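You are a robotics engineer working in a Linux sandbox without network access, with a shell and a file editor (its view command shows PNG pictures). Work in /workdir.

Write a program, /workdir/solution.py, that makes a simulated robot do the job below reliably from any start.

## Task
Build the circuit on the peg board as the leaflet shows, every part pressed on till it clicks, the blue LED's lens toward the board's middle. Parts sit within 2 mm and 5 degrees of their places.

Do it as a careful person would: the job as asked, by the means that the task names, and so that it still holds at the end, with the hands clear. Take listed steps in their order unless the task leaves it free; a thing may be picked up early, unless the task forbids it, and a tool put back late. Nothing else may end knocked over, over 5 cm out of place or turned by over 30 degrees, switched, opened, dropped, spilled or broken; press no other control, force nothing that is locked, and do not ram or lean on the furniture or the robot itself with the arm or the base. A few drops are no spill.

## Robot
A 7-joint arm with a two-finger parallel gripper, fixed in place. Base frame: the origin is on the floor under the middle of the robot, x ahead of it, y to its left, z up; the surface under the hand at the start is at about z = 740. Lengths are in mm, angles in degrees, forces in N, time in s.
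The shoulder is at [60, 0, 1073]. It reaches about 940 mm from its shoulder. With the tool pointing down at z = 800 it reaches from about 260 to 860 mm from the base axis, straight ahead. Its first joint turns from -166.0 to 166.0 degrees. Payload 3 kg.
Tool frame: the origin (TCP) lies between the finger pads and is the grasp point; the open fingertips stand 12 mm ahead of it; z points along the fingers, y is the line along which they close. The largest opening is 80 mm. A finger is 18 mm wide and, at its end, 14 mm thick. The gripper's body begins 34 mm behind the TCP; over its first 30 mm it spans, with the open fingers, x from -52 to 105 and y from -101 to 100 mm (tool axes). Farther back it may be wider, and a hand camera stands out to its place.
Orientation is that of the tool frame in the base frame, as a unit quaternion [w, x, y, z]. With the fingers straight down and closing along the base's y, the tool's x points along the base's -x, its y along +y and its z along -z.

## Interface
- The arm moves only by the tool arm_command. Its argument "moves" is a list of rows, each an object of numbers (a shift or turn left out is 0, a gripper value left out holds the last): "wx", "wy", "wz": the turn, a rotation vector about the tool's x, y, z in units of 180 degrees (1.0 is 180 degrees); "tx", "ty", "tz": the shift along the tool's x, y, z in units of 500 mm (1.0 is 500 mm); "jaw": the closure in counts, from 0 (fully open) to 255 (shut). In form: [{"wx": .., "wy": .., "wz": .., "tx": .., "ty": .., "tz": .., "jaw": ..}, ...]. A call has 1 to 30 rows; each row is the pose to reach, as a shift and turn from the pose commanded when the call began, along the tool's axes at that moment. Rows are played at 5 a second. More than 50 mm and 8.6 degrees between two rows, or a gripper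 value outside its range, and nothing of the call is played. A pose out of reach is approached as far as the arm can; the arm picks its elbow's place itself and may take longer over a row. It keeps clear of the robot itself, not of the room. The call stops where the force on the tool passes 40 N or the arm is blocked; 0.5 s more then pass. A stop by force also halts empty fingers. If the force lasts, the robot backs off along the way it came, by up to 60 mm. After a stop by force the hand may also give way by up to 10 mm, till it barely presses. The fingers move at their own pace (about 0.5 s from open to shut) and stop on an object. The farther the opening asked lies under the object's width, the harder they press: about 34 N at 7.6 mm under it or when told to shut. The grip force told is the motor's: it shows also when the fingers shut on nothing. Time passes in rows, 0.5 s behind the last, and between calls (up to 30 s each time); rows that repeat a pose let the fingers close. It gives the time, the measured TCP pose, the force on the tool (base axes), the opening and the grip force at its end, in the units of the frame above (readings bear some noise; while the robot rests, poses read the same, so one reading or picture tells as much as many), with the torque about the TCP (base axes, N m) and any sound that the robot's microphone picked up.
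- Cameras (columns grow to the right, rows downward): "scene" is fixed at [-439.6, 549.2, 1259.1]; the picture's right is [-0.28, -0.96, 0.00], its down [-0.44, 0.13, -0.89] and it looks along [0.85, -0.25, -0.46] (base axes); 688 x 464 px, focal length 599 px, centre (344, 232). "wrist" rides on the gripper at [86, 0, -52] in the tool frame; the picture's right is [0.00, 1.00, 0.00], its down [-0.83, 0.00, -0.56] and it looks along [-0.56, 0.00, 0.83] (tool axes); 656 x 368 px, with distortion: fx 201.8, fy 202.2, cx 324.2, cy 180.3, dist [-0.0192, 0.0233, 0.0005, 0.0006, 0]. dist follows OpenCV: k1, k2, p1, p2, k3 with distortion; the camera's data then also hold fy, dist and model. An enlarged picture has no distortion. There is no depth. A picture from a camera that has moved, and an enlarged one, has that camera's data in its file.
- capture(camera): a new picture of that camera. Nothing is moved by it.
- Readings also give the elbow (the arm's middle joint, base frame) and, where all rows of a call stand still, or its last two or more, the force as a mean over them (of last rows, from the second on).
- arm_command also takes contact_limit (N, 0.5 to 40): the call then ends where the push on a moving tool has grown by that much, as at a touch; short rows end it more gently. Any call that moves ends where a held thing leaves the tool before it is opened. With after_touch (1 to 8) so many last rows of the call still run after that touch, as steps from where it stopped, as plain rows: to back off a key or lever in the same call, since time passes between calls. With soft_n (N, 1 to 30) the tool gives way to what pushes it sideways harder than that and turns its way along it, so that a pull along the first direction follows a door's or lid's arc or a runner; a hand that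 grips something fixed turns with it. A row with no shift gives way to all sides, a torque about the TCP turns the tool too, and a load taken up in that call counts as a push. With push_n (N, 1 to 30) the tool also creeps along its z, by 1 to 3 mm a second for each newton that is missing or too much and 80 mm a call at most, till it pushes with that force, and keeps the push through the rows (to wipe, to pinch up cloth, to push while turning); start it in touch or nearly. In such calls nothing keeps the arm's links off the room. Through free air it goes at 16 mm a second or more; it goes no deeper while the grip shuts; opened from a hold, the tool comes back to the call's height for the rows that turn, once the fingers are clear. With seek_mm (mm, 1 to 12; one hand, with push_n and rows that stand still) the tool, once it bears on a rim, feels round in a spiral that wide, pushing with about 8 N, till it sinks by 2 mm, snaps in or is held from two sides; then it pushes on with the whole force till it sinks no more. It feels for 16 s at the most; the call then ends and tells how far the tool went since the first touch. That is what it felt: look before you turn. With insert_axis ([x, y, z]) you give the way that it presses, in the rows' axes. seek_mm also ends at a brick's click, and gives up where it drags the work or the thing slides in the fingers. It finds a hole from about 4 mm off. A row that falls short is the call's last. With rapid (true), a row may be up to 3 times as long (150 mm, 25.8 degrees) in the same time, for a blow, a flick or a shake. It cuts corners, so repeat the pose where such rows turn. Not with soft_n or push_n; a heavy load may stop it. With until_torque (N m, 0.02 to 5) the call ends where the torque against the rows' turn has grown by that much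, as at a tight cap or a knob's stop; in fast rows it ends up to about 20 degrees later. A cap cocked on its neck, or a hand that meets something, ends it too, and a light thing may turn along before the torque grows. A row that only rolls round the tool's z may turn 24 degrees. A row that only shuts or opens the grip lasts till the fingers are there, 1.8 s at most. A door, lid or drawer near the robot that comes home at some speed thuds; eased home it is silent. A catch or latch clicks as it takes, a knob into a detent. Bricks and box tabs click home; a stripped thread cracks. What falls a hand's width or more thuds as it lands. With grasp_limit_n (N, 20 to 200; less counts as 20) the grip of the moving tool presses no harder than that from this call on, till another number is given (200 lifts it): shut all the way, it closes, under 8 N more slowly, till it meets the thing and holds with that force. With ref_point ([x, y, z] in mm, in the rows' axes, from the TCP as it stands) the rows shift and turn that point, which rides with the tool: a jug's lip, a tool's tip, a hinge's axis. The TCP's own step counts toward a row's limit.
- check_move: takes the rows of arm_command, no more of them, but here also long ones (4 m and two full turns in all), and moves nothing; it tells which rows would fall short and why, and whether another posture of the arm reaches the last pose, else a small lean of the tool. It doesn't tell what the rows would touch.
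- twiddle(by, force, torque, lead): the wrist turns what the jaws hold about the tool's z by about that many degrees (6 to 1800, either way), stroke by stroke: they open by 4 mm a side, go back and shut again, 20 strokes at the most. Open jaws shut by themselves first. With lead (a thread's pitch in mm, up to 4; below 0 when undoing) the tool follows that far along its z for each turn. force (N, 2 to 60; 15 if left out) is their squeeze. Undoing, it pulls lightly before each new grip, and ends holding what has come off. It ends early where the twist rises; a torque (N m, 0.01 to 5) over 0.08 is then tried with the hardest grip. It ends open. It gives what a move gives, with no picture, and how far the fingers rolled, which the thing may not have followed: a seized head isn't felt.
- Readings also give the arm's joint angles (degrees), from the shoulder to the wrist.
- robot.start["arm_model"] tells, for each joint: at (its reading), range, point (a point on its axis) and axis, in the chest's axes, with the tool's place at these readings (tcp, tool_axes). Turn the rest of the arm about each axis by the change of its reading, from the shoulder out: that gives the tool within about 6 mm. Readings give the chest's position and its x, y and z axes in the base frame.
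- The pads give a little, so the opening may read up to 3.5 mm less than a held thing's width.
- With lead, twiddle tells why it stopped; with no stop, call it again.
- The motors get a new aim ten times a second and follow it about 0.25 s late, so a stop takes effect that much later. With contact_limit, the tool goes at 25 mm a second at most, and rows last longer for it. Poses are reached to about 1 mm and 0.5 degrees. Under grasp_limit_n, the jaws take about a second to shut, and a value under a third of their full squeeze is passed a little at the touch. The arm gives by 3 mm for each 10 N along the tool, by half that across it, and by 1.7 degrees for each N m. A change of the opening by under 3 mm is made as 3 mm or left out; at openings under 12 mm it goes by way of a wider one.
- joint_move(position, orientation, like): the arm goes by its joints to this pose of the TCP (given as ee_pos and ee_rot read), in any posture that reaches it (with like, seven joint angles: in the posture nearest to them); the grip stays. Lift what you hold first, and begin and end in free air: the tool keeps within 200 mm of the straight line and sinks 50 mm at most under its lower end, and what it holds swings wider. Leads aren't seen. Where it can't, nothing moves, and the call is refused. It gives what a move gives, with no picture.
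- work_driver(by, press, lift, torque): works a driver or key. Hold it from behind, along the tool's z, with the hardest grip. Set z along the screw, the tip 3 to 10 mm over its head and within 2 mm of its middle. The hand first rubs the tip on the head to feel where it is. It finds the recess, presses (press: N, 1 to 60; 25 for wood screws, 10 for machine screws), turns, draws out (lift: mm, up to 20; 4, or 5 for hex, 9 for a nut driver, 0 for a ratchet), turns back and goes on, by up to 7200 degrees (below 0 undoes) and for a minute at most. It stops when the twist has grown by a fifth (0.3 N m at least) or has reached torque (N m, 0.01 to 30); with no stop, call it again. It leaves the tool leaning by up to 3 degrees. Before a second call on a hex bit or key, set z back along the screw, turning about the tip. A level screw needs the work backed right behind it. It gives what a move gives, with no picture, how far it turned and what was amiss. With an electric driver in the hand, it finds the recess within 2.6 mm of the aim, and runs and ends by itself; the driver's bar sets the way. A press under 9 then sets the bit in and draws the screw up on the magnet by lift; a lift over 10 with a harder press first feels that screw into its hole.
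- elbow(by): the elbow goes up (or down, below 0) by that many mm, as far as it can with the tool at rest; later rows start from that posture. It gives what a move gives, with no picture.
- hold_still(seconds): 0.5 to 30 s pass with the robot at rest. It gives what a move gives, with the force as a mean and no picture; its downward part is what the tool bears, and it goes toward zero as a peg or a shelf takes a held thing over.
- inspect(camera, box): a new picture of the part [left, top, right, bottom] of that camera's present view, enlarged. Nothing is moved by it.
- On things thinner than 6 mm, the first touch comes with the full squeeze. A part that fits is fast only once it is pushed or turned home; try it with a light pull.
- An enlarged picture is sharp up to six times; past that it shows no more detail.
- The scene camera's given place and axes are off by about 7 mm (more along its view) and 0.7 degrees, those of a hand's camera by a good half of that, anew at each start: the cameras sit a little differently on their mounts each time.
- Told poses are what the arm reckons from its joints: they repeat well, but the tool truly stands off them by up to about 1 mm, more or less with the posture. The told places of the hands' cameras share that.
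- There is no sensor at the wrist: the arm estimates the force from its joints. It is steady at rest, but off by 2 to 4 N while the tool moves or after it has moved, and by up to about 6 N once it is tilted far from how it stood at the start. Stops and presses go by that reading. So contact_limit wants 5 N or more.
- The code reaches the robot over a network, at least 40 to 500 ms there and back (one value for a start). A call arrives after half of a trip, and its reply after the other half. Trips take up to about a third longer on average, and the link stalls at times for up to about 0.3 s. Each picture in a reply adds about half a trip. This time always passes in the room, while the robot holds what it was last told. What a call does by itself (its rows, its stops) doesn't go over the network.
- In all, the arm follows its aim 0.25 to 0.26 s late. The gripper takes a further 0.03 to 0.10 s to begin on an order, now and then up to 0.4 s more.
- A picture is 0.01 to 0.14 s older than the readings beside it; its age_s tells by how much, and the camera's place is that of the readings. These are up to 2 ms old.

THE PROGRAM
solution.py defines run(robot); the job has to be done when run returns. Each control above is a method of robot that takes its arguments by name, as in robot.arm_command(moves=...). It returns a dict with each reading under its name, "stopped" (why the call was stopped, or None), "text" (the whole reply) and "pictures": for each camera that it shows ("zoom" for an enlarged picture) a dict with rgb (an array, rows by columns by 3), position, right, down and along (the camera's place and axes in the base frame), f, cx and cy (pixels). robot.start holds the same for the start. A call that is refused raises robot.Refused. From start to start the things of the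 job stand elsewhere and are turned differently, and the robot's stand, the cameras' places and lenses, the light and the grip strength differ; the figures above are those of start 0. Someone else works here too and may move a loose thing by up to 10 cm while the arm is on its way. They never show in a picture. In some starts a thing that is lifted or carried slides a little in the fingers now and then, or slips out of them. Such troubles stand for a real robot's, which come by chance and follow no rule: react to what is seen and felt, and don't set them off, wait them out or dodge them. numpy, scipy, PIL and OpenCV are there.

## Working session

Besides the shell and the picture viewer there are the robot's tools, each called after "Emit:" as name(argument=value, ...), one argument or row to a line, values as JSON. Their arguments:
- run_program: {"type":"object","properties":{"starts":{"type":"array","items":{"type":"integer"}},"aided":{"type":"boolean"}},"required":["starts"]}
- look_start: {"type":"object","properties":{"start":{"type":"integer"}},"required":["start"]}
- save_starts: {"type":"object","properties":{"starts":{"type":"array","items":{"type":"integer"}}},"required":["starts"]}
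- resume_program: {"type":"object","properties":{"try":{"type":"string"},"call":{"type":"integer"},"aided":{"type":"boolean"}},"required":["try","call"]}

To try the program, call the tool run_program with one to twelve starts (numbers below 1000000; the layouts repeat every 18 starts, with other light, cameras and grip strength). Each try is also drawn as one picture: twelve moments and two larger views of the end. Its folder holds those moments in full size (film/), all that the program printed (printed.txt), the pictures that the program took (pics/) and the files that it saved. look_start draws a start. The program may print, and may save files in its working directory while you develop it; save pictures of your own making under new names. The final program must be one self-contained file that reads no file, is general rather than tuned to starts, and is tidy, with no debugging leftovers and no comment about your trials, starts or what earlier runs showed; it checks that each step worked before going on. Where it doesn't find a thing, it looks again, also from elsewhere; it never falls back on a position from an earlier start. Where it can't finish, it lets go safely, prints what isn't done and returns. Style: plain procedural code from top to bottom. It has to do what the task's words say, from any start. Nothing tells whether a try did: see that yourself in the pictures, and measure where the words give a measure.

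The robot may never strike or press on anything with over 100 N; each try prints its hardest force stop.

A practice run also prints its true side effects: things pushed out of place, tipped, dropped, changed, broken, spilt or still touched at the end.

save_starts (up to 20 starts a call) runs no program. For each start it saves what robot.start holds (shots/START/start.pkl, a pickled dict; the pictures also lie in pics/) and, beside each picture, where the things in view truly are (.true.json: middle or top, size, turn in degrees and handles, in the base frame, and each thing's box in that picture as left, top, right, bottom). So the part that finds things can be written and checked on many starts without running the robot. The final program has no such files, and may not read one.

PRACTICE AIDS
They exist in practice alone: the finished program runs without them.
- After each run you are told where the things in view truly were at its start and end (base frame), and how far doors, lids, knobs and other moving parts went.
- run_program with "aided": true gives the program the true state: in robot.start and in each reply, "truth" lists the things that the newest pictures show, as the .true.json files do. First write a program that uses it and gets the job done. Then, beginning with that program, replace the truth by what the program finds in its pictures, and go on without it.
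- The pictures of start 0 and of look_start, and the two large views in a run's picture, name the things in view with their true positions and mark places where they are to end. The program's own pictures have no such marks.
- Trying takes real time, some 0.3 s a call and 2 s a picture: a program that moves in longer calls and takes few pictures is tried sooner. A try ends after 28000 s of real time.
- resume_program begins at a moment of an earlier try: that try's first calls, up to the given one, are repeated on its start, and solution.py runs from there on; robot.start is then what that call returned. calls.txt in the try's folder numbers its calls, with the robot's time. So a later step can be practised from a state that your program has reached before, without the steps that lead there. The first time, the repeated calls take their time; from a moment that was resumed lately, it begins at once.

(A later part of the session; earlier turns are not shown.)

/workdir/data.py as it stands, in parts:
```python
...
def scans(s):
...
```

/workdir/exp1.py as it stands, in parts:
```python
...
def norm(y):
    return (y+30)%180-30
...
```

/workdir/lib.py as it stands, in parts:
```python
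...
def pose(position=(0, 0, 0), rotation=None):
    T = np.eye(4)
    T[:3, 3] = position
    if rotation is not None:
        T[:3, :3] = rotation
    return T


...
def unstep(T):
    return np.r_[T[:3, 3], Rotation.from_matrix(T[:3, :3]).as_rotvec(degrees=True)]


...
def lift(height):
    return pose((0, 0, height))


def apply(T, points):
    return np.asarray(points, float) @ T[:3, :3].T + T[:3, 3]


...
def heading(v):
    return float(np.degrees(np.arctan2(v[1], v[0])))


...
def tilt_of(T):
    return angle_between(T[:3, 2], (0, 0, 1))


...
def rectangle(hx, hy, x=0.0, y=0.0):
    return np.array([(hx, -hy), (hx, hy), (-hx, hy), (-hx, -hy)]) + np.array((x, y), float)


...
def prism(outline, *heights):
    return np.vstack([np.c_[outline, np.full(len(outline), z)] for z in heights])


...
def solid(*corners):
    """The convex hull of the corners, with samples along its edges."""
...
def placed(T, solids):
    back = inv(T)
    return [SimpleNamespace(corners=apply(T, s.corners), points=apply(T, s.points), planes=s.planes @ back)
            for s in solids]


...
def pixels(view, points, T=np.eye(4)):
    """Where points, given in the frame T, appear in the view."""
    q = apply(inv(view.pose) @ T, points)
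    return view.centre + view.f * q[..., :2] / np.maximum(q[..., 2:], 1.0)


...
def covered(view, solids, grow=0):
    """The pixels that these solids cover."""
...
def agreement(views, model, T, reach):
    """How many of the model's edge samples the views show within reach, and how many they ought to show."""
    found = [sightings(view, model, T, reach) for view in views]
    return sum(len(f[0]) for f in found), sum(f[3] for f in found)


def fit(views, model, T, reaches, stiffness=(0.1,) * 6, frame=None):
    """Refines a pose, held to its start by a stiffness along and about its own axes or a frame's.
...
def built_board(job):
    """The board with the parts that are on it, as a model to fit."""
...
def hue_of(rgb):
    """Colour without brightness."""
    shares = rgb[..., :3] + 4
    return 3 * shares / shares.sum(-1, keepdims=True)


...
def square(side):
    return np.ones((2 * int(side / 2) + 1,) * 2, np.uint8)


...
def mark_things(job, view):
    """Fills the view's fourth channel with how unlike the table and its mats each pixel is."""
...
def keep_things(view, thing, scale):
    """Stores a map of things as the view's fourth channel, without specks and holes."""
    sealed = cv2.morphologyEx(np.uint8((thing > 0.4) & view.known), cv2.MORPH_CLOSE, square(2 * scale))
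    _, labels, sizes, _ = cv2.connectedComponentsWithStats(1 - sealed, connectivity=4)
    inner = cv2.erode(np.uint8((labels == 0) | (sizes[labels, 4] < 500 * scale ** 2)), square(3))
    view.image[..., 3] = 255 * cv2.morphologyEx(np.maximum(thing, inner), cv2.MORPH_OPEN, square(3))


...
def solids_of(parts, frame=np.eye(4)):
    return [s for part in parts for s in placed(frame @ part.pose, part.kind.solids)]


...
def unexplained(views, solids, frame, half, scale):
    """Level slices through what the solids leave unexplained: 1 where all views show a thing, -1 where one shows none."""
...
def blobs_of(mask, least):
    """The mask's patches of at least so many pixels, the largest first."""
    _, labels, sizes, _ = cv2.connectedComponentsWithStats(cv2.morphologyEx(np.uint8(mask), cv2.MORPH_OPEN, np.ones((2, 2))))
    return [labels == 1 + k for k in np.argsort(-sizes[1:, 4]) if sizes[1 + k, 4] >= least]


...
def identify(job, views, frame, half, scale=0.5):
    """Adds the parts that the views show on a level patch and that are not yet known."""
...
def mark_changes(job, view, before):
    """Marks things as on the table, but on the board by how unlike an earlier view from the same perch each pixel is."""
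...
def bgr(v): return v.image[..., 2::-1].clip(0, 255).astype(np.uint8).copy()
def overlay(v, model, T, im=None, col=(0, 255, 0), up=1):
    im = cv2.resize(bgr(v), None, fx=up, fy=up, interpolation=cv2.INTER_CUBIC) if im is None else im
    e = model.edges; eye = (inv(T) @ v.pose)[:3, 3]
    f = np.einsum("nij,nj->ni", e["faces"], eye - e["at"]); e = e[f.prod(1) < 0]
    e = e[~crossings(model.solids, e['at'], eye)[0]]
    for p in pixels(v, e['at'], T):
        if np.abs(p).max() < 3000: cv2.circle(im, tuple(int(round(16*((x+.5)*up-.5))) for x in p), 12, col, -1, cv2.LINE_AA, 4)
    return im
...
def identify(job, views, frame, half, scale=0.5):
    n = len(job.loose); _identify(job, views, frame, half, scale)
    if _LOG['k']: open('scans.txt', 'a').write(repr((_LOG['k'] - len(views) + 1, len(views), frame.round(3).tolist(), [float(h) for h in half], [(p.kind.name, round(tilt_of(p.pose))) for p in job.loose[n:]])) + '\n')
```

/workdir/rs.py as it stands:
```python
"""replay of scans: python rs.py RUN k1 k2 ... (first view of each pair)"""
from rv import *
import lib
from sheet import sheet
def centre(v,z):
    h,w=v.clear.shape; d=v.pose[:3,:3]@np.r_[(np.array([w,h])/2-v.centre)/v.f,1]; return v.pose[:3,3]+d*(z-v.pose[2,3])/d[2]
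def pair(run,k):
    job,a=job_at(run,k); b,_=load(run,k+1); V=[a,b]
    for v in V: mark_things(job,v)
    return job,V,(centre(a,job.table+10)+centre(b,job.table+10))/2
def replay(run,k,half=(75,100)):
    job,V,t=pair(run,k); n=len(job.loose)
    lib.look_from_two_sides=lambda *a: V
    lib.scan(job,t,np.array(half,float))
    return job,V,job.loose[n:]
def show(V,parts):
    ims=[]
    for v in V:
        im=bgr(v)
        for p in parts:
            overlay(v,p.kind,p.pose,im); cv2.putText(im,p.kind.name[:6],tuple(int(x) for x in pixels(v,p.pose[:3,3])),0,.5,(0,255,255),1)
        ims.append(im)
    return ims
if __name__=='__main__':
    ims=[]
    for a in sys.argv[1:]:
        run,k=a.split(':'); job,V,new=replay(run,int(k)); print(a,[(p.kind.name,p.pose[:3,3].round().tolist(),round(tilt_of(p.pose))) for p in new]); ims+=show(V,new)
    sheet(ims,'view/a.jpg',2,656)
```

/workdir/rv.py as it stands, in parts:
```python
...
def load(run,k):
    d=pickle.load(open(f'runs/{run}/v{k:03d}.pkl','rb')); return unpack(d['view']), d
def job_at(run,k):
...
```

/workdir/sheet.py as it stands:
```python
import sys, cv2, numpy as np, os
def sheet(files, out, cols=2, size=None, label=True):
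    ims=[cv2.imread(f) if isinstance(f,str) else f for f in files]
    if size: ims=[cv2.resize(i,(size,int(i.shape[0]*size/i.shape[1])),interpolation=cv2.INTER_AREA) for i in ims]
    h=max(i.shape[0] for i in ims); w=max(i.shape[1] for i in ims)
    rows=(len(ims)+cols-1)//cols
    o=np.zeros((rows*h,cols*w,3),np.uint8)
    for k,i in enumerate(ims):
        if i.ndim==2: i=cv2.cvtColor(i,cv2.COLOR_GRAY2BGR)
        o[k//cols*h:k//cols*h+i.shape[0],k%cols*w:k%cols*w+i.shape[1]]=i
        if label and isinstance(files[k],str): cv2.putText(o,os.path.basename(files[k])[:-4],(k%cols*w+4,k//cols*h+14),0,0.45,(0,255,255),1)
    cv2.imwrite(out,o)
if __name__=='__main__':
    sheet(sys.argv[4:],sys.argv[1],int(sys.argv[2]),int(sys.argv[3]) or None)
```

```bash
cd /workdir && sed -n '100,150p' runs/035_start48/log.txt | cut -c1-190; cat > t58.py <<'E'
from rs import *
run=sys.argv[1]; ims=[]
for k in sys.argv[2:]:
    v,d=load(run,int(k)); im=bgr(v); cv2.putText(im,k,(5,20),0,.7,(0,255,255),2); ims.append(im)
sheet(ims,'view/a.jpg',2,656)
E
python rv.py 035_start48 108 128
```

```text
609 press 10.3 snap None [-1.4 -4.5 23.4] -0.1
613   truth [-0.33 -0.05 -0.37]
619 board 0.92 [-0.1  -0.31  0.33 -0.09 -0.   -0.03]
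622 board 0.9 [ 0.14  0.22 -0.12 -0.1  -0.02  0.02]
622   check 0.81 [ 0.19 -0.08 -0.32  0.13] three-stud link R7-T7
622 == transfer three-stud link [149. 527. 753.] tilt 33 [1. 0. 0.] [ 0.   0.  -2.1] 79.2 cost 6.8 lean 4
627 elbow [  40.   29.   37.  128.  -27.   33. -192.] [  48.   26.   29.  129.  -18.   31. -198.]
630 hover 0.85 [0.2  0.21 0.05]
638 gripped 69.2 31.6 [4.58 0.   4.81]
641 landing [173.48 704.79 755.24] tilt 0 lean 32
641 route 0 0 1 0
651 set down True None 69.2 [-0.48 -0.48 -0.29] [  64.   69.   18.   56.   10.   74. -128.]
663 == direct three-stud link R9-T9 [173. 706. 754.] 0.0 22.0
668 hover 0.93 [-0.2  -0.14 -0.07]
678 gripped 12.2 31.1 [ 0.29 -0.    6.4 ]
686 board 0.84 [ 0.21 -0.13  0.07 -0.13  0.   -0.  ]
689 board 0.86 [-0.1   0.38 -0.03 -0.13 -0.01 -0.01]
690   in hand 1.0 [ 0.11  0.11 -0.94] [-1.2  -0.4   0.17]
699 press 10.3 snap None [-3.  -3.  25.5] 0.1
701   truth [-0.02 -0.25  0.3 ]
707 board 0.92 [-0.01 -0.57  0.16 -0.07 -0.01 -0.  ]
710 board 0.9 [ 0.02  0.46  0.03 -0.09 -0.02  0.01]
710   check 1.0 [ 0.27 -0.21 -0.05  0.07] three-stud link R9-T9
710 == transfer six-stud link [269. 646. 752.] tilt 20 [0. 1. 0.] [ 0.   0.  -2.1] 22.0 cost 2.6 lean 10
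714 hover 0.98 [ 0.39 -0.17 -0.03]
723 gripped 12.3 31.8 [-0.31 -0.    5.72]
725 landing [173.48 704.79 754.07] tilt 0 lean 2
732 set down True None 12.3 [-0.27  0.2  -0.34] [ 84.  53.  -4.  86.   7.  39. -23.]
740 == direct six-stud link V4-V9 [172. 704. 754.] 0.0 22.0
744 hover 0.98 [-0.05  0.05 -0.07]
752 gripped 12.2 31.8 [-0.02 -0.    6.27]
759 board 0.88 [-0.24 -0.61  0.09  0.06  0.01 -0.01]
762 board 0.8 [-0.04  0.07 -0.1   0.03  0.04  0.01]
764   in hand 1.0 [ 0.26  0.16 -0.48] [ 0.05 -0.01 -0.1 ]
772 press 10.3 snap None [-1.1 -3.4 21.7] -0.1
774   truth [ 0.1   0.04 -0.53]
780 board 0.88 [-0.14  0.44 -0.06 -0.05  0.01 -0.  ]
782 board 0.88 [ 0.26 -0.03  0.01 -0.07  0.01  0.02]
783 by joints [ 77.  19. -22. 113.  -1.  52. -76.] [ 54.  18.   2. 112. -11.  52. -70.] None [ 0.11  0.01 -0.05 -0.14  0.05  0.15]
783   check 0.99 [ 0.23 -0.5   0.23 -0.08] six-stud link V4-V9
783 == direct two-stud link Q2-R2 [ 70. 719. 753.] 0.0 22.0
786 hover 0.03 [ 3.7  -1.17  1.  ] [4]
786 hover 0.1 [ 4.05  0.14 -4.85] [5]
786 not placed None None [ 69. 719. 788.]
790 board 0.92 [-0.01 -0.06  0.04 -0.04  0.02 -0.02]
792 board 0.91 [-0.11  0.09  0.03 -0.06  0.02  0.02]
792 search 126 ref 123
792 searched board [] strays 0
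808 board 0.95 [-0.24 -0.34  0.18 -0.01  0.05 -0.04]
820 stock 11 of 12 clutter 0 grounds 3 lacking {'two-stud link': 1}
820 == direct two-stud link Q2-R2 [125. 621. 754.] 0.0 22.0
108 n 3 t 560 f 432 [239. 744. 834.] 13 6
109 n 3 t 563 f 432 [123. 762. 834.] 13 6
110 n 3 t 568 f 680 [174. 706. 788.] 13 6
111 n 3 t 588 f 205 [269. 361. 823.] 13 6
112 n 3 t 590 f 205 [268. 361. 781.] 13 6
113 n 3 t 590 f 586 [268. 361. 781.] 13 6
114 n 3 t 605 f 378 [318. 408. 955.] 13 6
115 n 3 t 607 f 376 [406. 491. 955.] 13 6
116 n 3 t 613 f 276 [272. 643. 785.] 12 7
117 n 3 t 641 f 402 [271. 720. 923.] 12 7
118 n 3 t 644 f 403 [ 85. 750. 922.] 12 7
119 n 3 t 649 f 273 [172. 704. 789.] 12 7
120 n 3 t 665 f 205 [254. 470. 822.] 12 7
121 n 3 t 667 f 205 [254. 470. 781.] 12 7
122 n 3 t 667 f 450 [254. 470. 781.] 12 7
123 n 3 t 682 f 376 [319. 409. 955.] 12 7
124 n 3 t 685 f 374 [406. 490. 955.] 12 7
125 n 3 t 692 f 1100 [ 69. 719. 788.] 11 8
126 n 5 t 697 f 288 [319. 409. 955.] 11 8
127 n 5 t 700 f 286 [406. 490. 955.] 11 8
128 n 5 t 704 f 400 [ 313.  364. 1139.] 11 8
```

```bash
cd /workdir && python t58.py 035_start48 93 94 123 124 126 127; python rv.py 035_start48 60 108 | awk '{printf "%s | ", $0} END {print ""}' | cut -c1-2500
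```

```text
060 n 0 t 284 f 205 [453. 458. 781.] 18 1 | 061 n 0 t 284 f 949 [453. 458. 781.] 18 1 | 062 n 0 t 298 f 379 [319. 408. 955.] 18 1 | 063 n 0 t 301 f 378 [406. 490. 955.] 18 1 | 064 n 0 t 306 f 1110 [-10. 635. 788.] 17 2 | 065 n 0 t 325 f 205 [351. 552. 822.] 17 2 | 066 n 0 t 327 f 205 [350. 552. 781.] 17 2 | 067 n 0 t 327 f 949 [350. 552. 781.] 17 2 | 068 n 0 t 344 f 376 [318. 409. 955.] 17 2 | 069 n 0 t 346 f 375 [406. 490. 955.] 17 2 | 070 n 0 t 351 f 272 [164. 703. 788.] 16 3 | 071 n 0 t 372 f 205 [378. 357. 822.] 16 3 | 072 n 0 t 374 f 205 [379. 356. 781.] 16 3 | 073 n 0 t 374 f 453 [379. 356. 781.] 16 3 | 074 n 0 t 392 f 377 [319. 408. 955.] 16 3 | 075 n 0 t 394 f 376 [406. 490. 955.] 16 3 | 076 n 0 t 399 f 676 [ 37. 647. 789.] 15 4 | 077 n 2 t 405 f 288 [319. 408. 955.] 15 4 | 078 n 2 t 407 f 286 [406. 490. 955.] 15 4 | 079 n 2 t 411 f 400 [ 319.  392. 1140.] 15 4 | 080 n 2 t 411 f 402 [ 319.  392. 1139.] 15 4 | 081 n 2 t 411 f 400 [ 319.  392. 1139.] 15 4 | 082 n 2 t 411 f 402 [ 319.  392. 1140.] 15 4 | 083 n 2 t 417 f 400 [ 109.  548. 1070.] 15 4 | 084 n 2 t 417 f 402 [ 109.  548. 1069.] 15 4 | 085 n 2 t 417 f 400 [ 109.  548. 1069.] 15 4 | 086 n 2 t 417 f 402 [ 109.  548. 1070.] 15 4 | 087 n 2 t 424 f 400 [ 533.  228. 1070.] 15 4 | 088 n 2 t 424 f 402 [ 533.  228. 1070.] 15 4 | 089 n 2 t 424 f 400 [ 533.  228. 1070.] 15 4 | 090 n 2 t 424 f 402 [ 533.  228. 1070.] 15 4 | 091 n 2 t 434 f 407 [169. 634. 837.] 13 4 | 092 n 2 t 436 f 411 [ 51. 643. 837.] 13 4 | 093 n 2 t 442 f 466 [ 15. 729. 831.] 15 4 | 094 n 2 t 444 f 463 [129. 727. 831.] 15 4 | 095 n 2 t 451 f 676 [ 95. 570. 788.] 15 4 | 096 n 2 t 462 f 205 [345. 444. 822.] 15 4 | 097 n 2 t 464 f 205 [345. 443. 782.] 15 4 | 098 n 2 t 464 f 589 [345. 443. 782.] 15 4 | 099 n 2 t 477 f 378 [319. 408. 955.]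 15 4 | 100 n 2 t 479 f 376 [406. 491. 956.] 15 4 | 101 n 2 t 486 f 676 [ 67. 678. 788.] 14 5 | 102 n 2 t 503 f 205 [307. 403. 822.] 14 5 | 103 n 2 t 505 f 205 [307. 402. 781.] 14 5 | 104 n 2 t 505 f 591 [307. 402. 781.] 14 5 | 105 n 3 t 519 f 379 [319. 409. 955.] 14 5 | 106 n 3 t 521 f 379 [406. 491. 955.] 14 5 | 107 n 3 t 531 f 868 [152. 524. 785.] 13 6 | 108 n 3 t 560 f 432 [239. 744. 834.] 13 6 | 
```

View /workdir/view/a.jpg

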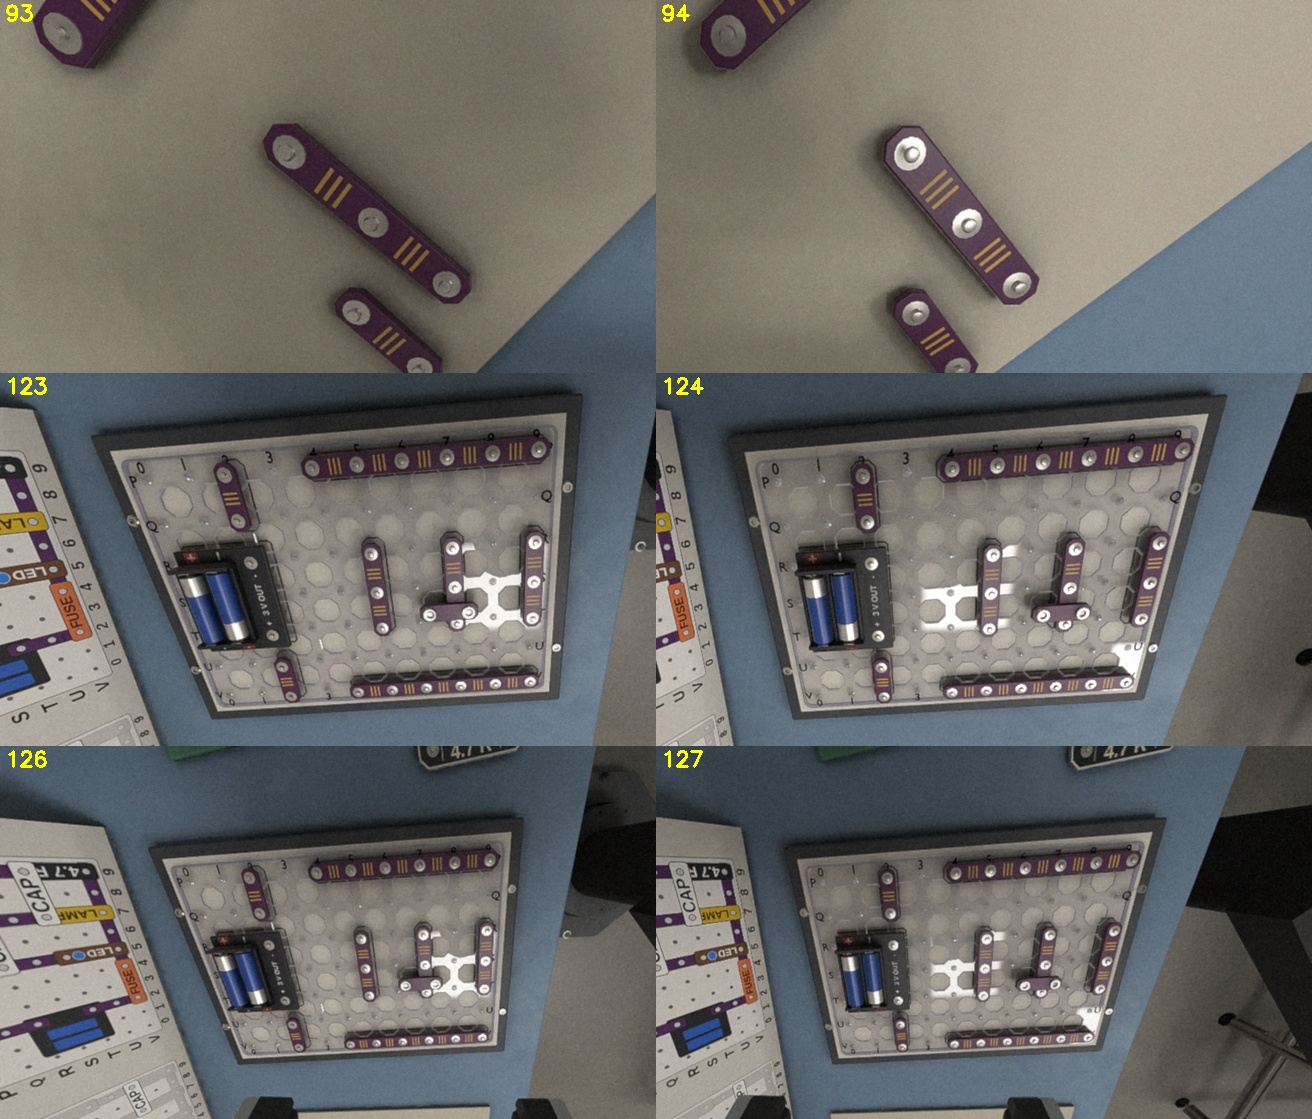

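```bash
cd /workdir && python t58.py 035_start48 100 101 102 103 104 105; sed -n '93,100p' runs/035_start48/log.txt
```

```text
571 == direct three-stud link R7-T7 [ 67. 678. 754.] 0.0 17.5
575 hover 0.92 [ 0.02 -0.27 -0.05]
584 gripped 12.2 32.1 [-0.31  0.    6.17]
593 board 0.87 [ 0.23  0.26 -0.05 -0.13 -0.    0.02]
597 board 0.89 [-0.11  0.16  0.06 -0.13 -0.03  0.  ]
599   slid? 0.77 0.81
599   in hand 0.77 [ 0.81  0.05 -0.54] [-0.46  0.04 -0.08] [3]
609 press 10.3 snap None [-1.4 -4.5 23.4] -0.1
```

View /workdir/view/a.jpg

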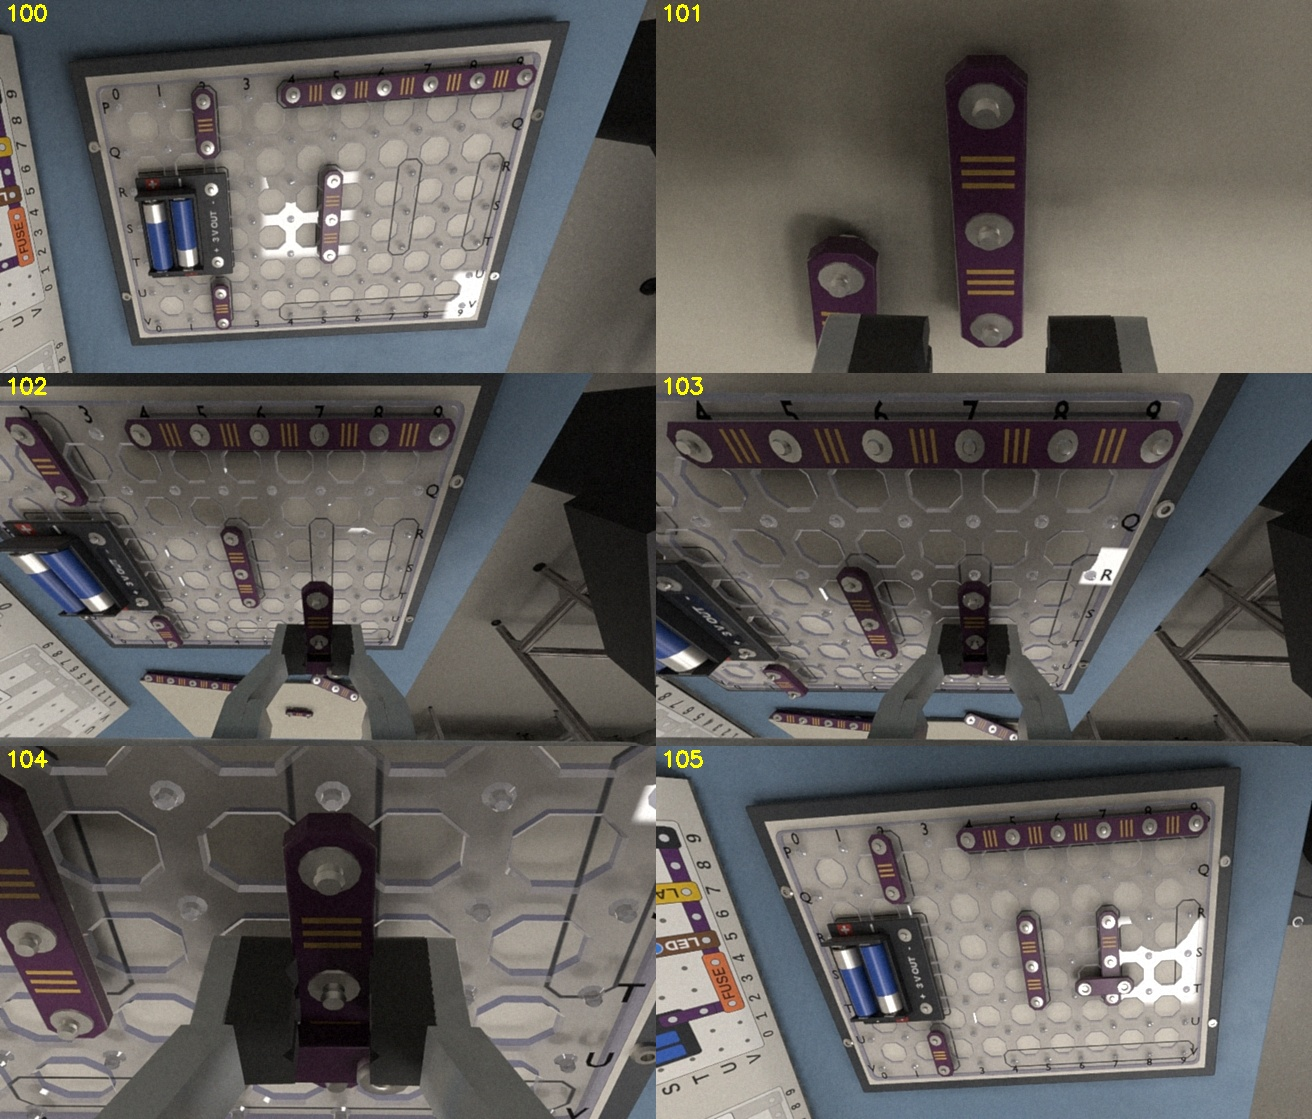

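```bash
cd /workdir && cat > t59.py <<'E'
from rs import *
run=sys.argv[1]; ims=[]
for k in sys.argv[2:]:
    job,v=job_at(run,int(k)); im=bgr(v)
    for p in job.loose:
        q=apply(inv(v.pose),p.pose[:3,3])
        if q[2]>20 and np.abs(pixels(v,p.pose[:3,3])-v.centre).max()<2500 and norm(p.pose[:2,3]-v.tool[:2,3])<150:
            overlay(v,p.kind,p.pose,im); print(k,p.kind.name,p.pose[:3,3].round(1),round(heading(p.pose[:3,0]),1),(inv(v.tool)@p.pose)[:3,3].round(1))
    cv2.putText(im,k,(5,20),0,.7,(0,255,255),2); ims.append(im)
sheet(ims,'view/a.jpg',2,656)
E
python t59.py 035_start48 76 93 94 101; grep -n "two-stud" runs/035_start48/scans.txt | cut -c1-30,130-300
```

```text
76 two-stud link [124.8 621.2 754.1] 36.4 [ 80.5 -43.7  34.4]
76 three-stud link [ 66.9 678.2 753.5] 134.6 [ -0.7 -43.6  35. ]
76 two-stud link [ 69.5 718.7 753.5] 129.4 [-27.3 -74.2  35.2]
93 two-stud link [ 69.5 718.7 753.5] 129.4 [  1.2 -54.6  78. ]
94 two-stud link [ 69.5 718.7 753.5] 129.4 [ 0.9 59.5 77.8]
94 two-stud link [124.7 621.2 753.9] 36.4 [96.9  2.7 87.2]
101 two-stud link [ 69.5 718.7 753.5] 129.4 [-27.1 -30.6  34.7]
101 two-stud link [124.7 621.2 753.9] 36.4 [81.1 -1.8 34.5]
7:(34, 2, [[1.0, 0.0, 0.0, 1322, 107.6097639489572], [('three-stud link', 33), ('two-stud link', 0), ('two-stud link', 0)])
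8:(36, 2, [[1.0, 0.0, 0.0, 35.3, 109.48880136713193], [('three-stud link', 0), ('three-stud link', 0), ('two-stud link', 0), ('two-stud link', 0)])
13:(91, 2, [[1.0, 0.0, 0.0, 102, 84.7102708855902], [('three-stud link', 0), ('two-stud link', 0)])
17:(140, 2, [[1.0, 0.0, 0.0, 1023, 77.78174593052023], [('two-stud link', 0)])
```

View /workdir/view/a.jpg

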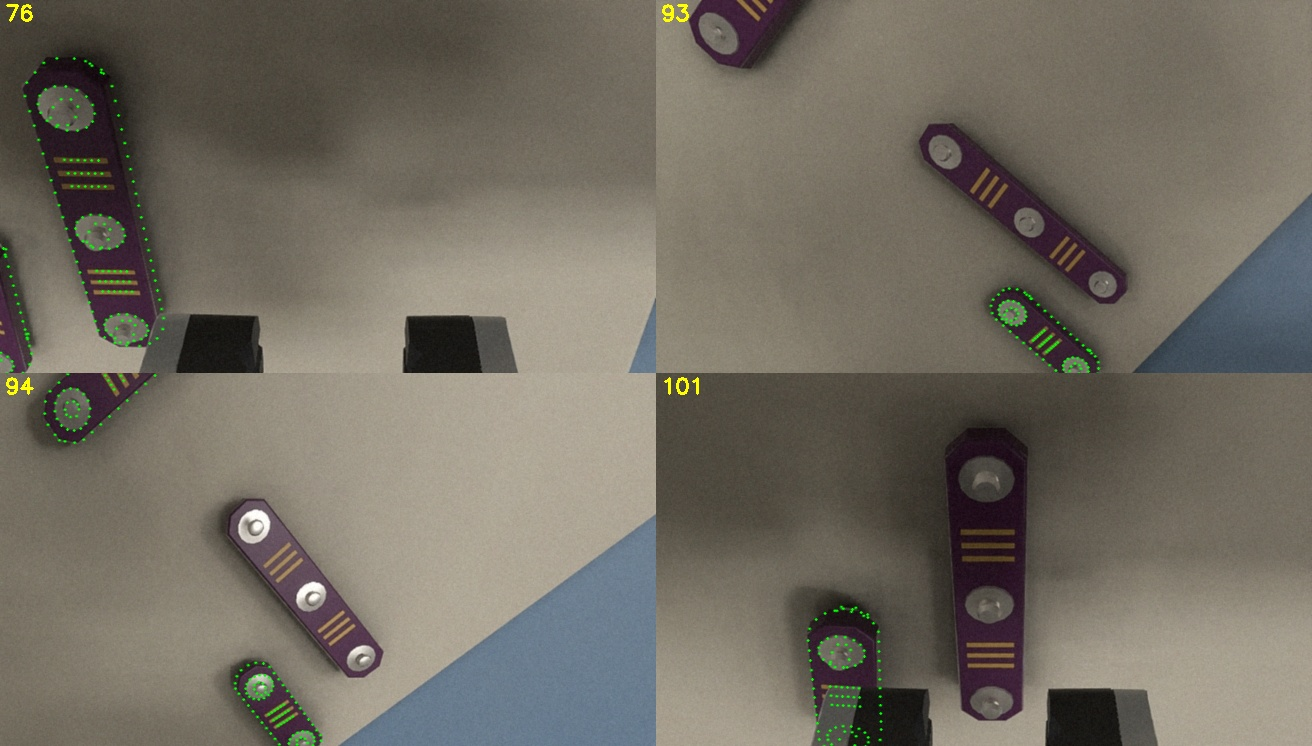

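```bash
cd /workdir && cat > t60.py <<'E'
"""reference-free strays on recorded perch views"""
from rs import *
def perch_pairs(run):
    out=[]; fs=sorted(glob.glob(f'runs/{run}/v*.pkl')); prev=None
    for f in fs:
        d=pickle.load(open(f,'rb')); st=d['state']; k=int(f[-7:-4])
        if 'perches' not in st: continue
        near=[norm((st['board']@P)[:3,3]-d['view']['tool'][:3,3])<4 for P in st['perches']]
        if near[1] and prev==k-1: out.append(k-1)
        if near[0]: prev=k
    return out
SH=solid(prism(rectangle(145,103),0,-1))
def free_marks(job,view):
    mark_things(job,view)
    scale=view.f/(view.pose[2,3]-job.board[2,3])
    smooth=cv2.GaussianBlur(view.image,(0,0),.8); shade=smooth[...,:3].mean(2)
    bare=covered(view,placed(job.board,[SH]))&~covered(view,solids_of(job.done,job.board),round(scale))&(view.clear>0)
    off=np.maximum(norm(hue_of(smooth)-job.white,axis=2)/0.3, 2*(1-shade/np.median(shade[bare]))-0.4)
    view.known=bare
    keep_things(view,np.clip((off*bare-0.35)/0.5,0,1),scale)
if __name__=='__main__':
  ims=[]
  for run in sys.argv[1:]:
    res=[]
    for k in perch_pairs(run):
        job,a=job_at(run,k+2) if glob.glob(f'runs/{run}/v{k+2:03d}.pkl') else (None,None)
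        if job is None: continue
        V=[load(run,k)[0],load(run,k+1)[0]]
        for v in V: free_marks(job,v)
        frame,half,scale=job.board@lift(2),np.array((210,170)),.5
        shown=unexplained(V,[],frame,half,scale).max(0)>0
        b=blobs_of(cv2.morphologyEx(np.uint8(shown),cv2.MORPH_CLOSE,square(14*scale)),1)
        res.append((k,[int(x.sum()*4) for x in b[:3]]))
        if run=='035_start48' and k in(123,187): ims+=[bgr(v)//2+(v.image[...,3:]//2).astype(np.uint8) for v in V]
    print(run,[r for r in res if r[1]],len(res),flush=True)
  if ims: sheet(ims,'view/a.jpg',2,656)
E
python t60.py 035_start48 035_start45 035_start46 035_start49 035_start50 031_start40 030_start37
```

```text
035_start48 [(44, [52, 44, 24]), (56, [280, 72, 44]), (62, [356, 68, 52]), (68, [328, 68, 52]), (74, [560, 280, 72]), (77, [560, 300]), (99, [576, 316, 84]), (105, [560, 300, 232]), (114, [448, 268, 220]), (123, [2080, 568, 304]), (126, [1748, 456, 296]), (146, [2028, 568, 232]), (152, [2028, 416, 332]), (158, [3104, 424, 388]), (164, [3048, 524, 408]), (170, [2968, 264, 236]), (176, [3320, 336, 260]), (182, [1696, 1160, 280]), (187, [1540, 1116, 276]), (213, [1716, 1148, 256]), (239, [1596, 1016, 264]), (262, [1564, 1108, 216]), (288, [1556, 1132, 256]), (314, [1608, 1136, 276]), (340, [1684, 1144, 272]), (366, [1640, 1136, 272]), (392, [1640, 1060, 280])] 27
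035_start45 [(42, [52, 44, 24]), (48, [60, 52, 24]), (54, [52, 44, 24]), (79, [584, 40, 36]), (85, [2108, 568, 44]), (91, [2100, 604, 52]), (97, [2104, 576, 44]), (106, [2088, 576, 140]), (115, [2064, 568, 316]), (121, [2052, 560, 264]), (127, [2084, 528, 360]), (133, [3080, 528, 340]), (139, [3064, 660, 416]), (145, [3040, 488, 256]), (151, [3436, 252, 232]), (157, [1816, 1268, 248]), (174, [1280, 900, 788]), (183, [1232, 856, 768]), (192, [1232, 908, 748]), (198, [1264, 916, 724])] 21
035_start46 [(46, [88, 88, 24]), (52, [76, 24, 16]), (58, [104, 88, 24]), (64, [84, 24, 24]), (70, [748, 88, 16]), (76, [464, 96]), (82, [496, 84]), (88, [392, 84, 16]), (94, [416, 180, 96]), (100, [364, 112, 84]), (106, [392, 144, 88]), (112, [116, 96, 84]), (118, [224, 124, 112]), (124, [372, 332, 256]), (130, [504, 308, 116]), (136, [424, 296, 268]), (145, [676, 280, 260]), (154, [720, 296, 224]), (163, [648, 308, 284]), (169, [696, 304, 264])] 20
035_start49 [(44, [92, 24, 24]), (50, [144, 76, 40]), (56, [84, 56, 44]), (62, [76, 24, 16]), (68, [372, 104, 44]), (74, [152, 100, 16]), (80, [88, 48, 40]), (86, [100, 16]), (97, [236, 168, 84]), (103, [220, 96, 84]), (109, [224, 184, 136]), (115, [284, 256, 76]), (121, [252, 120, 80]), (127, [348, 288, 136]), (133, [328, 256, 168]), (139, [380, 288, 268]), (148, [316, 296, 248]), (157, [308, 292, 272]), (160, [308, 208, 168]), (186, [668, 584, 284]), (192, [712, 364, 328])] 21
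035_start50 [(44, [32, 16]), (50, [32, 16]), (56, [32, 16]), (62, [496, 40, 16]), (68, [244, 60, 32]), (74, [428, 32, 32]), (77, [732]), (88, [424, 32, 16]), (97, [304, 216, 32]), (100, [120, 16]), (120, [56, 48]), (126, [120, 40, 32]), (132, [300, 48, 40]), (138, [280, 40]), (144, [248, 92, 88]), (150, [316, 288, 84]), (159, [288, 256, 256]), (171, [632, 372, 308]), (180, [664, 304, 296]), (189, [632, 268, 260]), (198, [584, 284, 232]), (204, [684, 316, 232])] 22
031_start40 [(44, [32, 16]), (50, [32, 16, 16]), (56, [84, 16]), (62, [32]), (68, [608, 40]), (74, [352, 32]), (80, [416, 32]), (86, [508, 40]), (92, [140, 64, 32]), (98, [144, 112, 40]), (104, [396, 104, 92]), (110, [280, 248, 92]), (116, [272, 92, 84]), (122, [284, 260, 100]), (128, [452, 340, 264]), (134, [336, 304, 256]), (143, [316, 292, 260]), (158, [728, 316, 256]), (167, [704, 296, 260]), (173, [772, 284, 264])] 20
030_start37 [(44, [80, 16, 16]), (50, [76, 16, 16]), (56, [32, 16, 16]), (68, [76, 16, 16]), (91, [732, 84]), (97, [32, 24]), (103, [68, 56, 24]), (109, [64, 24]), (115, [120, 76, 16]), (121, [88, 72, 72]), (124, [136, 56, 32]), (144, [128, 32]), (150, [348, 116, 92]), (156, [404, 352, 168]), (162, [348, 300, 136]), (168, [340, 288, 252]), (177, [316, 252, 252]), (180, [248, 208, 128]), (200, [664, 348, 264]), (215, [640, 324, 300]), (224, [624, 308, 296]), (230, [668, 332, 292])] 23
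```

View /workdir/view/a.jpg

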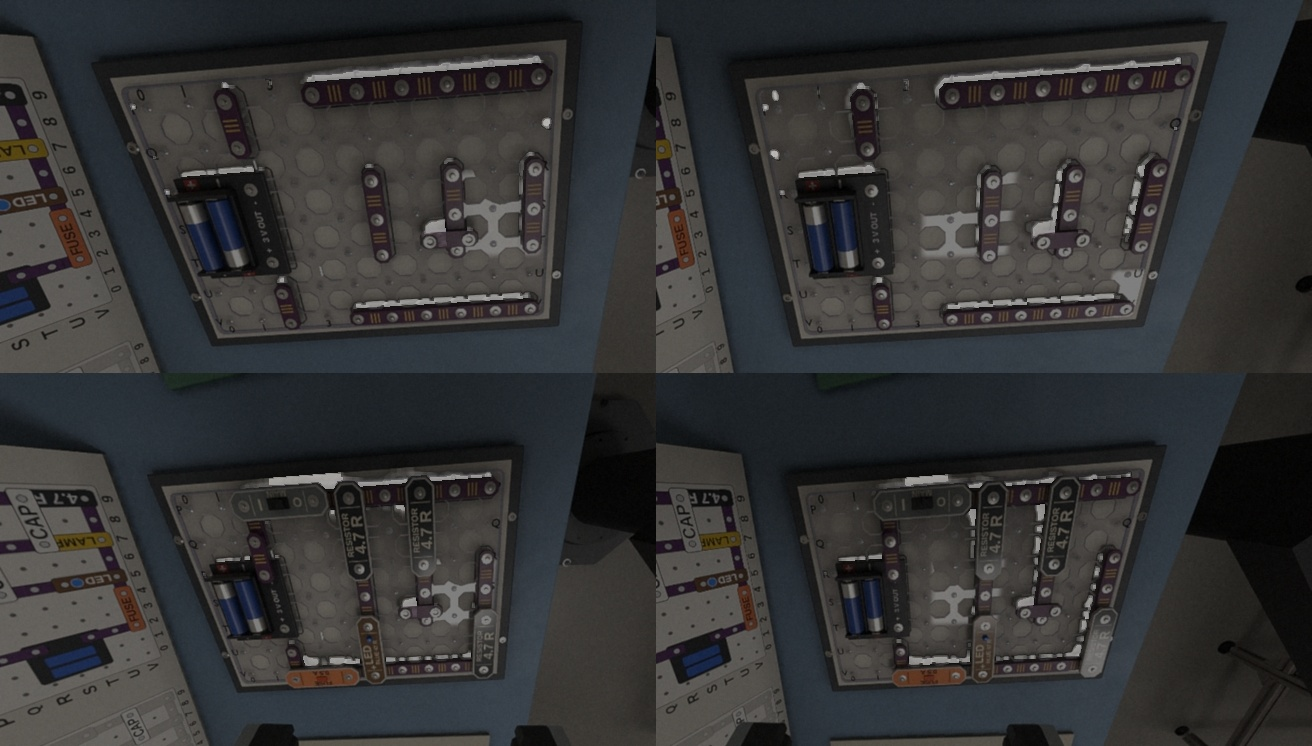

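```bash
cd /workdir && cat > t61.py <<'E'
"""changes between consecutive post-mount views"""
from t60 import *
def pairv(run,k,job):
    V=[load(run,k)[0],load(run,k+1)[0]]
    for v in V: v.board=fit([v],built_board(job),job.board,(4,2,1,.6),(0.1,0.1,3,10,10,0.1))[0]
    return V
ims=[]
for run in sys.argv[1:]:
    res=[]; ref=None
    for k in perch_pairs(run):
        if not glob.glob(f'runs/{run}/v{k+2:03d}.pkl'): continue
        job,_=job_at(run,k); after,_=job_at(run,k+2)
        new=[p for p in after.done if p.name not in [q.name for q in job.done]]
        if ref is not None and not new: continue
        V=pairv(run,k,job)
        if ref is not None:
            for v,b in zip(V,ref):
                b.clear[covered(b,solids_of(new,b.board),4)]=0
                mark_changes(after,v,b)
            frame,half,scale=job.board@lift(2),np.array((150,108)),.5
            shown=unexplained(V,[],frame,half,scale).max(0)>0
            b=blobs_of(cv2.morphologyEx(np.uint8(shown),cv2.MORPH_OPEN,square(3)),1)
            res.append((k,[int(x.sum()*4) for x in b[:3]]))
            if b and b[0].sum()*4>60 and len(ims)<8: ims+=[bgr(v)//2+(v.image[...,3:]*v.known[...,None]//2).astype(np.uint8) for v in V]
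        ref=V
    print(run,[r for r in res if r[1]],len(res),flush=True)
if ims: sheet(ims,'view/a.jpg',2,656)
E
python t61.py 035_start48 035_start45 035_start46 035_start49 035_start50 031_start40 030_start37
```

```text
035_start48 [(56, [296, 112, 96]), (62, [36]), (74, [36]), (99, [196, 88, 80]), (105, [472, 144, 68]), (114, [372, 216]), (123, [2248]), (152, [424, 72, 36]), (158, [1156]), (164, [664, 184, 132]), (170, [204, 104]), (176, [336]), (182, [136, 116])] 15
035_start45 [(79, [768, 48]), (85, [1556]), (91, [116, 76, 36]), (97, [152, 124, 36]), (115, [404, 60, 60]), (127, [336]), (133, [1000]), (139, [752, 144, 128]), (145, [472]), (151, [168, 100]), (157, [504]), (174, [376]), (183, [960]), (198, [508])] 19
035_start46 [(52, [144]), (70, [128, 96, 64]), (76, [3144, 1056, 144]), (88, [60, 36]), (100, [84]), (106, [544]), (112, [656]), (118, [84, 72, 48]), (124, [356, 336]), (130, [556, 196, 60]), (136, [292]), (145, [512, 24]), (154, [500, 192, 92]), (163, [104]), (169, [36])] 19
035_start49 [(50, [216, 60]), (68, [68, 36]), (74, [172, 172, 120]), (97, [108, 48]), (103, [96]), (109, [88]), (115, [600]), (121, [328, 36]), (127, [336, 108, 108]), (133, [316, 300]), (139, [472]), (148, [552, 36, 32]), (157, [208, 36]), (186, [1072, 112]), (192, [384])] 19
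035_start50 [(56, [72]), (62, [204, 176, 140]), (88, [240]), (97, [48]), (120, [96, 84]), (126, [108]), (132, [488]), (138, [48, 36]), (144, [492, 324]), (150, [504]), (159, [108, 60]), (171, [1220, 84, 56]), (180, [88, 76]), (189, [88]), (198, [488, 120, 60]), (204, [428, 120])] 19
031_start40 [(50, [264, 260, 244]), (68, [36]), (74, [264, 192, 168]), (80, [84, 72, 36]), (86, [104, 48, 36]), (92, [576]), (104, [108]), (110, [444]), (116, [460]), (122, [108, 72]), (128, [484, 288]), (134, [80, 60, 60]), (143, [412]), (158, [644, 104]), (167, [220, 60, 60]), (173, [432, 116])] 19
030_start37 [(50, [1160, 640, 152]), (68, [108, 48]), (91, [496, 276, 200]), (97, [1036]), (103, [132, 88]), (115, [696, 60]), (121, [624]), (150, [656, 312]), (156, [252, 96, 84]), (162, [384]), (168, [316, 72, 36]), (177, [212]), (200, [888, 140, 40]), (215, [84]), (224, [72]), (230, [416, 72])] 19
```

```bash
cd /workdir && cat > t62.py <<'E'
"""print shares of done places in perch views"""
from t60 import *
for run in sys.argv[1:]:
    ks=perch_pairs(run)
    for k in ks[6::4]:
        job,_=job_at(run,k); V=[load(run,k)[0],load(run,k+1)[0]]; R=[]
        for place in job.done:
            model = SimpleNamespace(edges=place.kind.print.edges, solids=place.kind.solids + solids_of(job.done, inv(place.pose)))
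            T=fit(V, model, job.board@place.pose, (2, 1, 0.6), (0.1, 0.1, 0.5, 3, 3, 0.1))[0]
            a,s=agreement(V,model,T,.6); R.append((round(a/max(s,1),2),s-a,place.name[:5]+place.name[-6:]))
        print(run,k,sorted(R)[:4],flush=True)
E
python t62.py 035_start48 035_start45 035_start46 030_start37
```

```text
035_start48 99 [(0.95, 6, 'batte T2-R2'), (1.0, 0, 'six-s P4-P9'), (1.0, 0, 'two-s P2-Q2'), (1.0, 0, 'two-s U2-V2')]
035_start48 126 [(0.86, 16, 'batte T2-R2'), (0.9, 16, 'three R7-T7'), (1.0, 0, 'six-s P4-P9'), (1.0, 0, 'six-s V4-V9')]
035_start48 164 [(0.76, 40, 'three R5-T5'), (0.82, 12, 'two-s U2-V2'), (0.83, 28, 'three R7-T7'), (0.83, 58, 'six-s P4-P9')]
035_start48 187 [(0.65, 100, 'resis T9-V9'), (0.71, 27, 'three R5-T5'), (0.74, 32, 'three R7-T7'), (0.77, 18, 'batte T2-R2')]
035_start48 288 [(0.65, 102, 'resis T9-V9'), (0.72, 26, 'three R5-T5'), (0.72, 35, 'three R7-T7'), (0.74, 18, 'two-s U2-V2')]
035_start48 392 [(0.65, 101, 'resis T9-V9'), (0.71, 20, 'two-s U2-V2'), (0.71, 27, 'three R5-T5'), (0.72, 35, 'three R7-T7')]
035_start45 91 [(1.0, 0, 'six-s P4-P9'), (1.0, 0, 'six-s V4-V9'), (1.0, 0, 'two-s P2-Q2'), (1.0, 0, 'two-s U2-V2')]
035_start45 121 [(0.78, 24, 'batte T2-R2'), (0.81, 19, 'two-s P2-Q2'), (1.0, 0, 'six-s P4-P9'), (1.0, 0, 'six-s V4-V9')]
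035_start45 145 [(0.81, 32, 'three R7-T7'), (0.89, 33, 'six-s P4-P9'), (0.91, 6, 'two-s U2-V2'), (0.94, 5, 'batte T2-R2')]
035_start45 183 [(0.74, 35, 'three R9-T9'), (0.76, 70, 'resis T9-V9'), (0.79, 42, 'six-s V4-V9'), (0.8, 46, 'six-s P4-P9')]
035_start46 82 [(0.95, 6, 'batte T2-R2'), (1.0, 0, 'six-s P4-P9'), (1.0, 0, 'six-s V4-V9'), (1.0, 0, 'two-s P2-Q2')]
035_start46 106 [(0.69, 21, 'two-s P2-Q2'), (0.91, 32, 'six-s P4-P9'), (0.99, 1, 'batte T2-R2'), (1.0, 0, 'six-s V4-V9')]
035_start46 130 [(0.82, 30, 'three R9-T9'), (0.9, 23, 'six-s P4-P9'), (0.93, 24, 'six-s V4-V9'), (0.95, 4, 'batte T2-R2')]
035_start46 163 [(0.68, 25, 'batte T2-R2'), (0.8, 11, 'two-s U2-V2'), (0.86, 29, 'six-s P4-P9'), (0.91, 18, 'six-s V4-V9')]
030_start37 97 [(0.91, 10, 'batte T2-R2'), (1.0, 0, 'six-s P4-P9'), (1.0, 0, 'two-s P2-Q2'), (1.0, 0, 'two-s U2-V2')]
030_start37 121 [(0.76, 24, 'two-s P2-Q2'), (0.87, 14, 'batte T2-R2'), (0.91, 35, 'six-s P4-P9'), (1.0, 0, 'six-s V4-V9')]
030_start37 156 [(0.82, 53, 'six-s P4-P9'), (0.85, 25, 'three R7-T7'), (0.89, 12, 'batte T2-R2'), (0.94, 18, 'fuse  V2-V4')]
030_start37 180 [(0.76, 22, 'three R7-T7'), (0.82, 41, 'six-s P4-P9'), (0.83, 35, 'six-s V4-V9'), (0.85, 10, 'two-s P2-Q2')]
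030_start37 230 [(0.66, 99, 'resis P7-R7'), (0.7, 86, 'resis P5-R5'), (0.72, 13, 'batte T2-R2'), (0.83, 35, 'six-s P4-P9')]
```

```bash
cd /workdir && cat > t63.py <<'E'
from rv import *
import ast
for run in sys.argv[1:]:
    n_=0
    for l in open(f'runs/{run}/scans.txt'):
        k,n,frame,half,found=ast.literal_eval(l)
        if n<2 or not found: continue
        job,a=job_at(run,k); V=[a,load(run,k+1)[0]]
        for v in V: mark_things(job,v)
        m=len(job.loose); identify(job,V,np.array(frame),np.array(half))
        for p in job.loose[m:]:
            a0,s0=agreement(V,p.kind.print,p.pose,.6)
            if s0<10: continue
            T=fit(V,p.kind.print,p.pose,(3,2,1,.6),(.1,.1,.1,.5,.5,.1))[0]; a1,s1=agreement(V,p.kind.print,T,.6); n_+=1
            if a1/max(s1,1)-a0/s0>.08 or a0/s0<.6: print(run,k,p.kind.name,round(tilt_of(p.pose)),round(tilt_of(T)),f'{a0}/{s0} -> {a1}/{s1}',unstep(inv(p.pose)@T).round(1),flush=True)
    print(run,n_,flush=True)
E
(python t63.py 035_start45 035_start46 035_start47 035_start48 035_start49 035_start50 > r1.txt 2>&1 &); python t63.py 031_start36 031_start40 031_start41 031_start42 030_start37 030_start38 030_start39 > r2.txt 2>&1; sleep 20; cat r1.txt r2.txt
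```

```text
035_start45 40 battery 11 8 40/67 -> 74/74 [ 0.2  1.   0.6 -2.8 -0.2  0.3]
035_start45 30
035_start46 23
035_start47 38 battery 6 0 41/96 -> 86/96 [ 1.5 -1.   0.6  5.1  1.7 -0.7]
035_start47 101 battery 6 1 42/96 -> 84/96 [ 1.5 -1.   0.7  4.9  1.7 -0.6]
035_start47 118 battery 6 0 41/96 -> 88/96 [ 1.4 -1.1  0.6  5.6  1.9 -0.7]
035_start47 135 battery 6 1 40/96 -> 84/96 [ 1.4 -1.   0.7  5.   1.5 -0.5]
035_start47 152 battery 6 1 39/96 -> 83/96 [ 1.4 -1.   0.7  4.4  1.4 -0.4]
035_start47 169 battery 6 1 45/96 -> 85/96 [ 1.2 -1.   0.7  5.3  1.6 -0.7]
035_start47 186 battery 6 0 40/96 -> 88/96 [ 1.5 -1.1  0.6  5.7  1.5 -0.6]
035_start47 203 battery 6 0 43/96 -> 84/96 [ 1.4 -1.1  0.6  5.6  1.9 -0.8]
035_start47 222 battery 6 1 43/96 -> 85/96 [ 1.3 -1.   0.8  5.2  1.7 -0.6]
035_start47 34
035_start48 35
035_start49 23
035_start50 114 battery 3 2 79/96 -> 92/96 [ 0.3 -0.   0.8 -0.1  0.9  0.1]
035_start50 28
031_start36 23
031_start40 24
031_start41 21
031_start42 167 motor 0 14 141/262 -> 262/264 [  0.1  -0.   -1.2 -14.4   0.2   0.1]
031_start42 24
030_start37 28
030_start38 24
030_start39 32 three-stud link 2 2 133/168 -> 147/168 [ 0.2 -0.1 -0.8  0.1 -0.4 -0.5]
030_start39 25
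```

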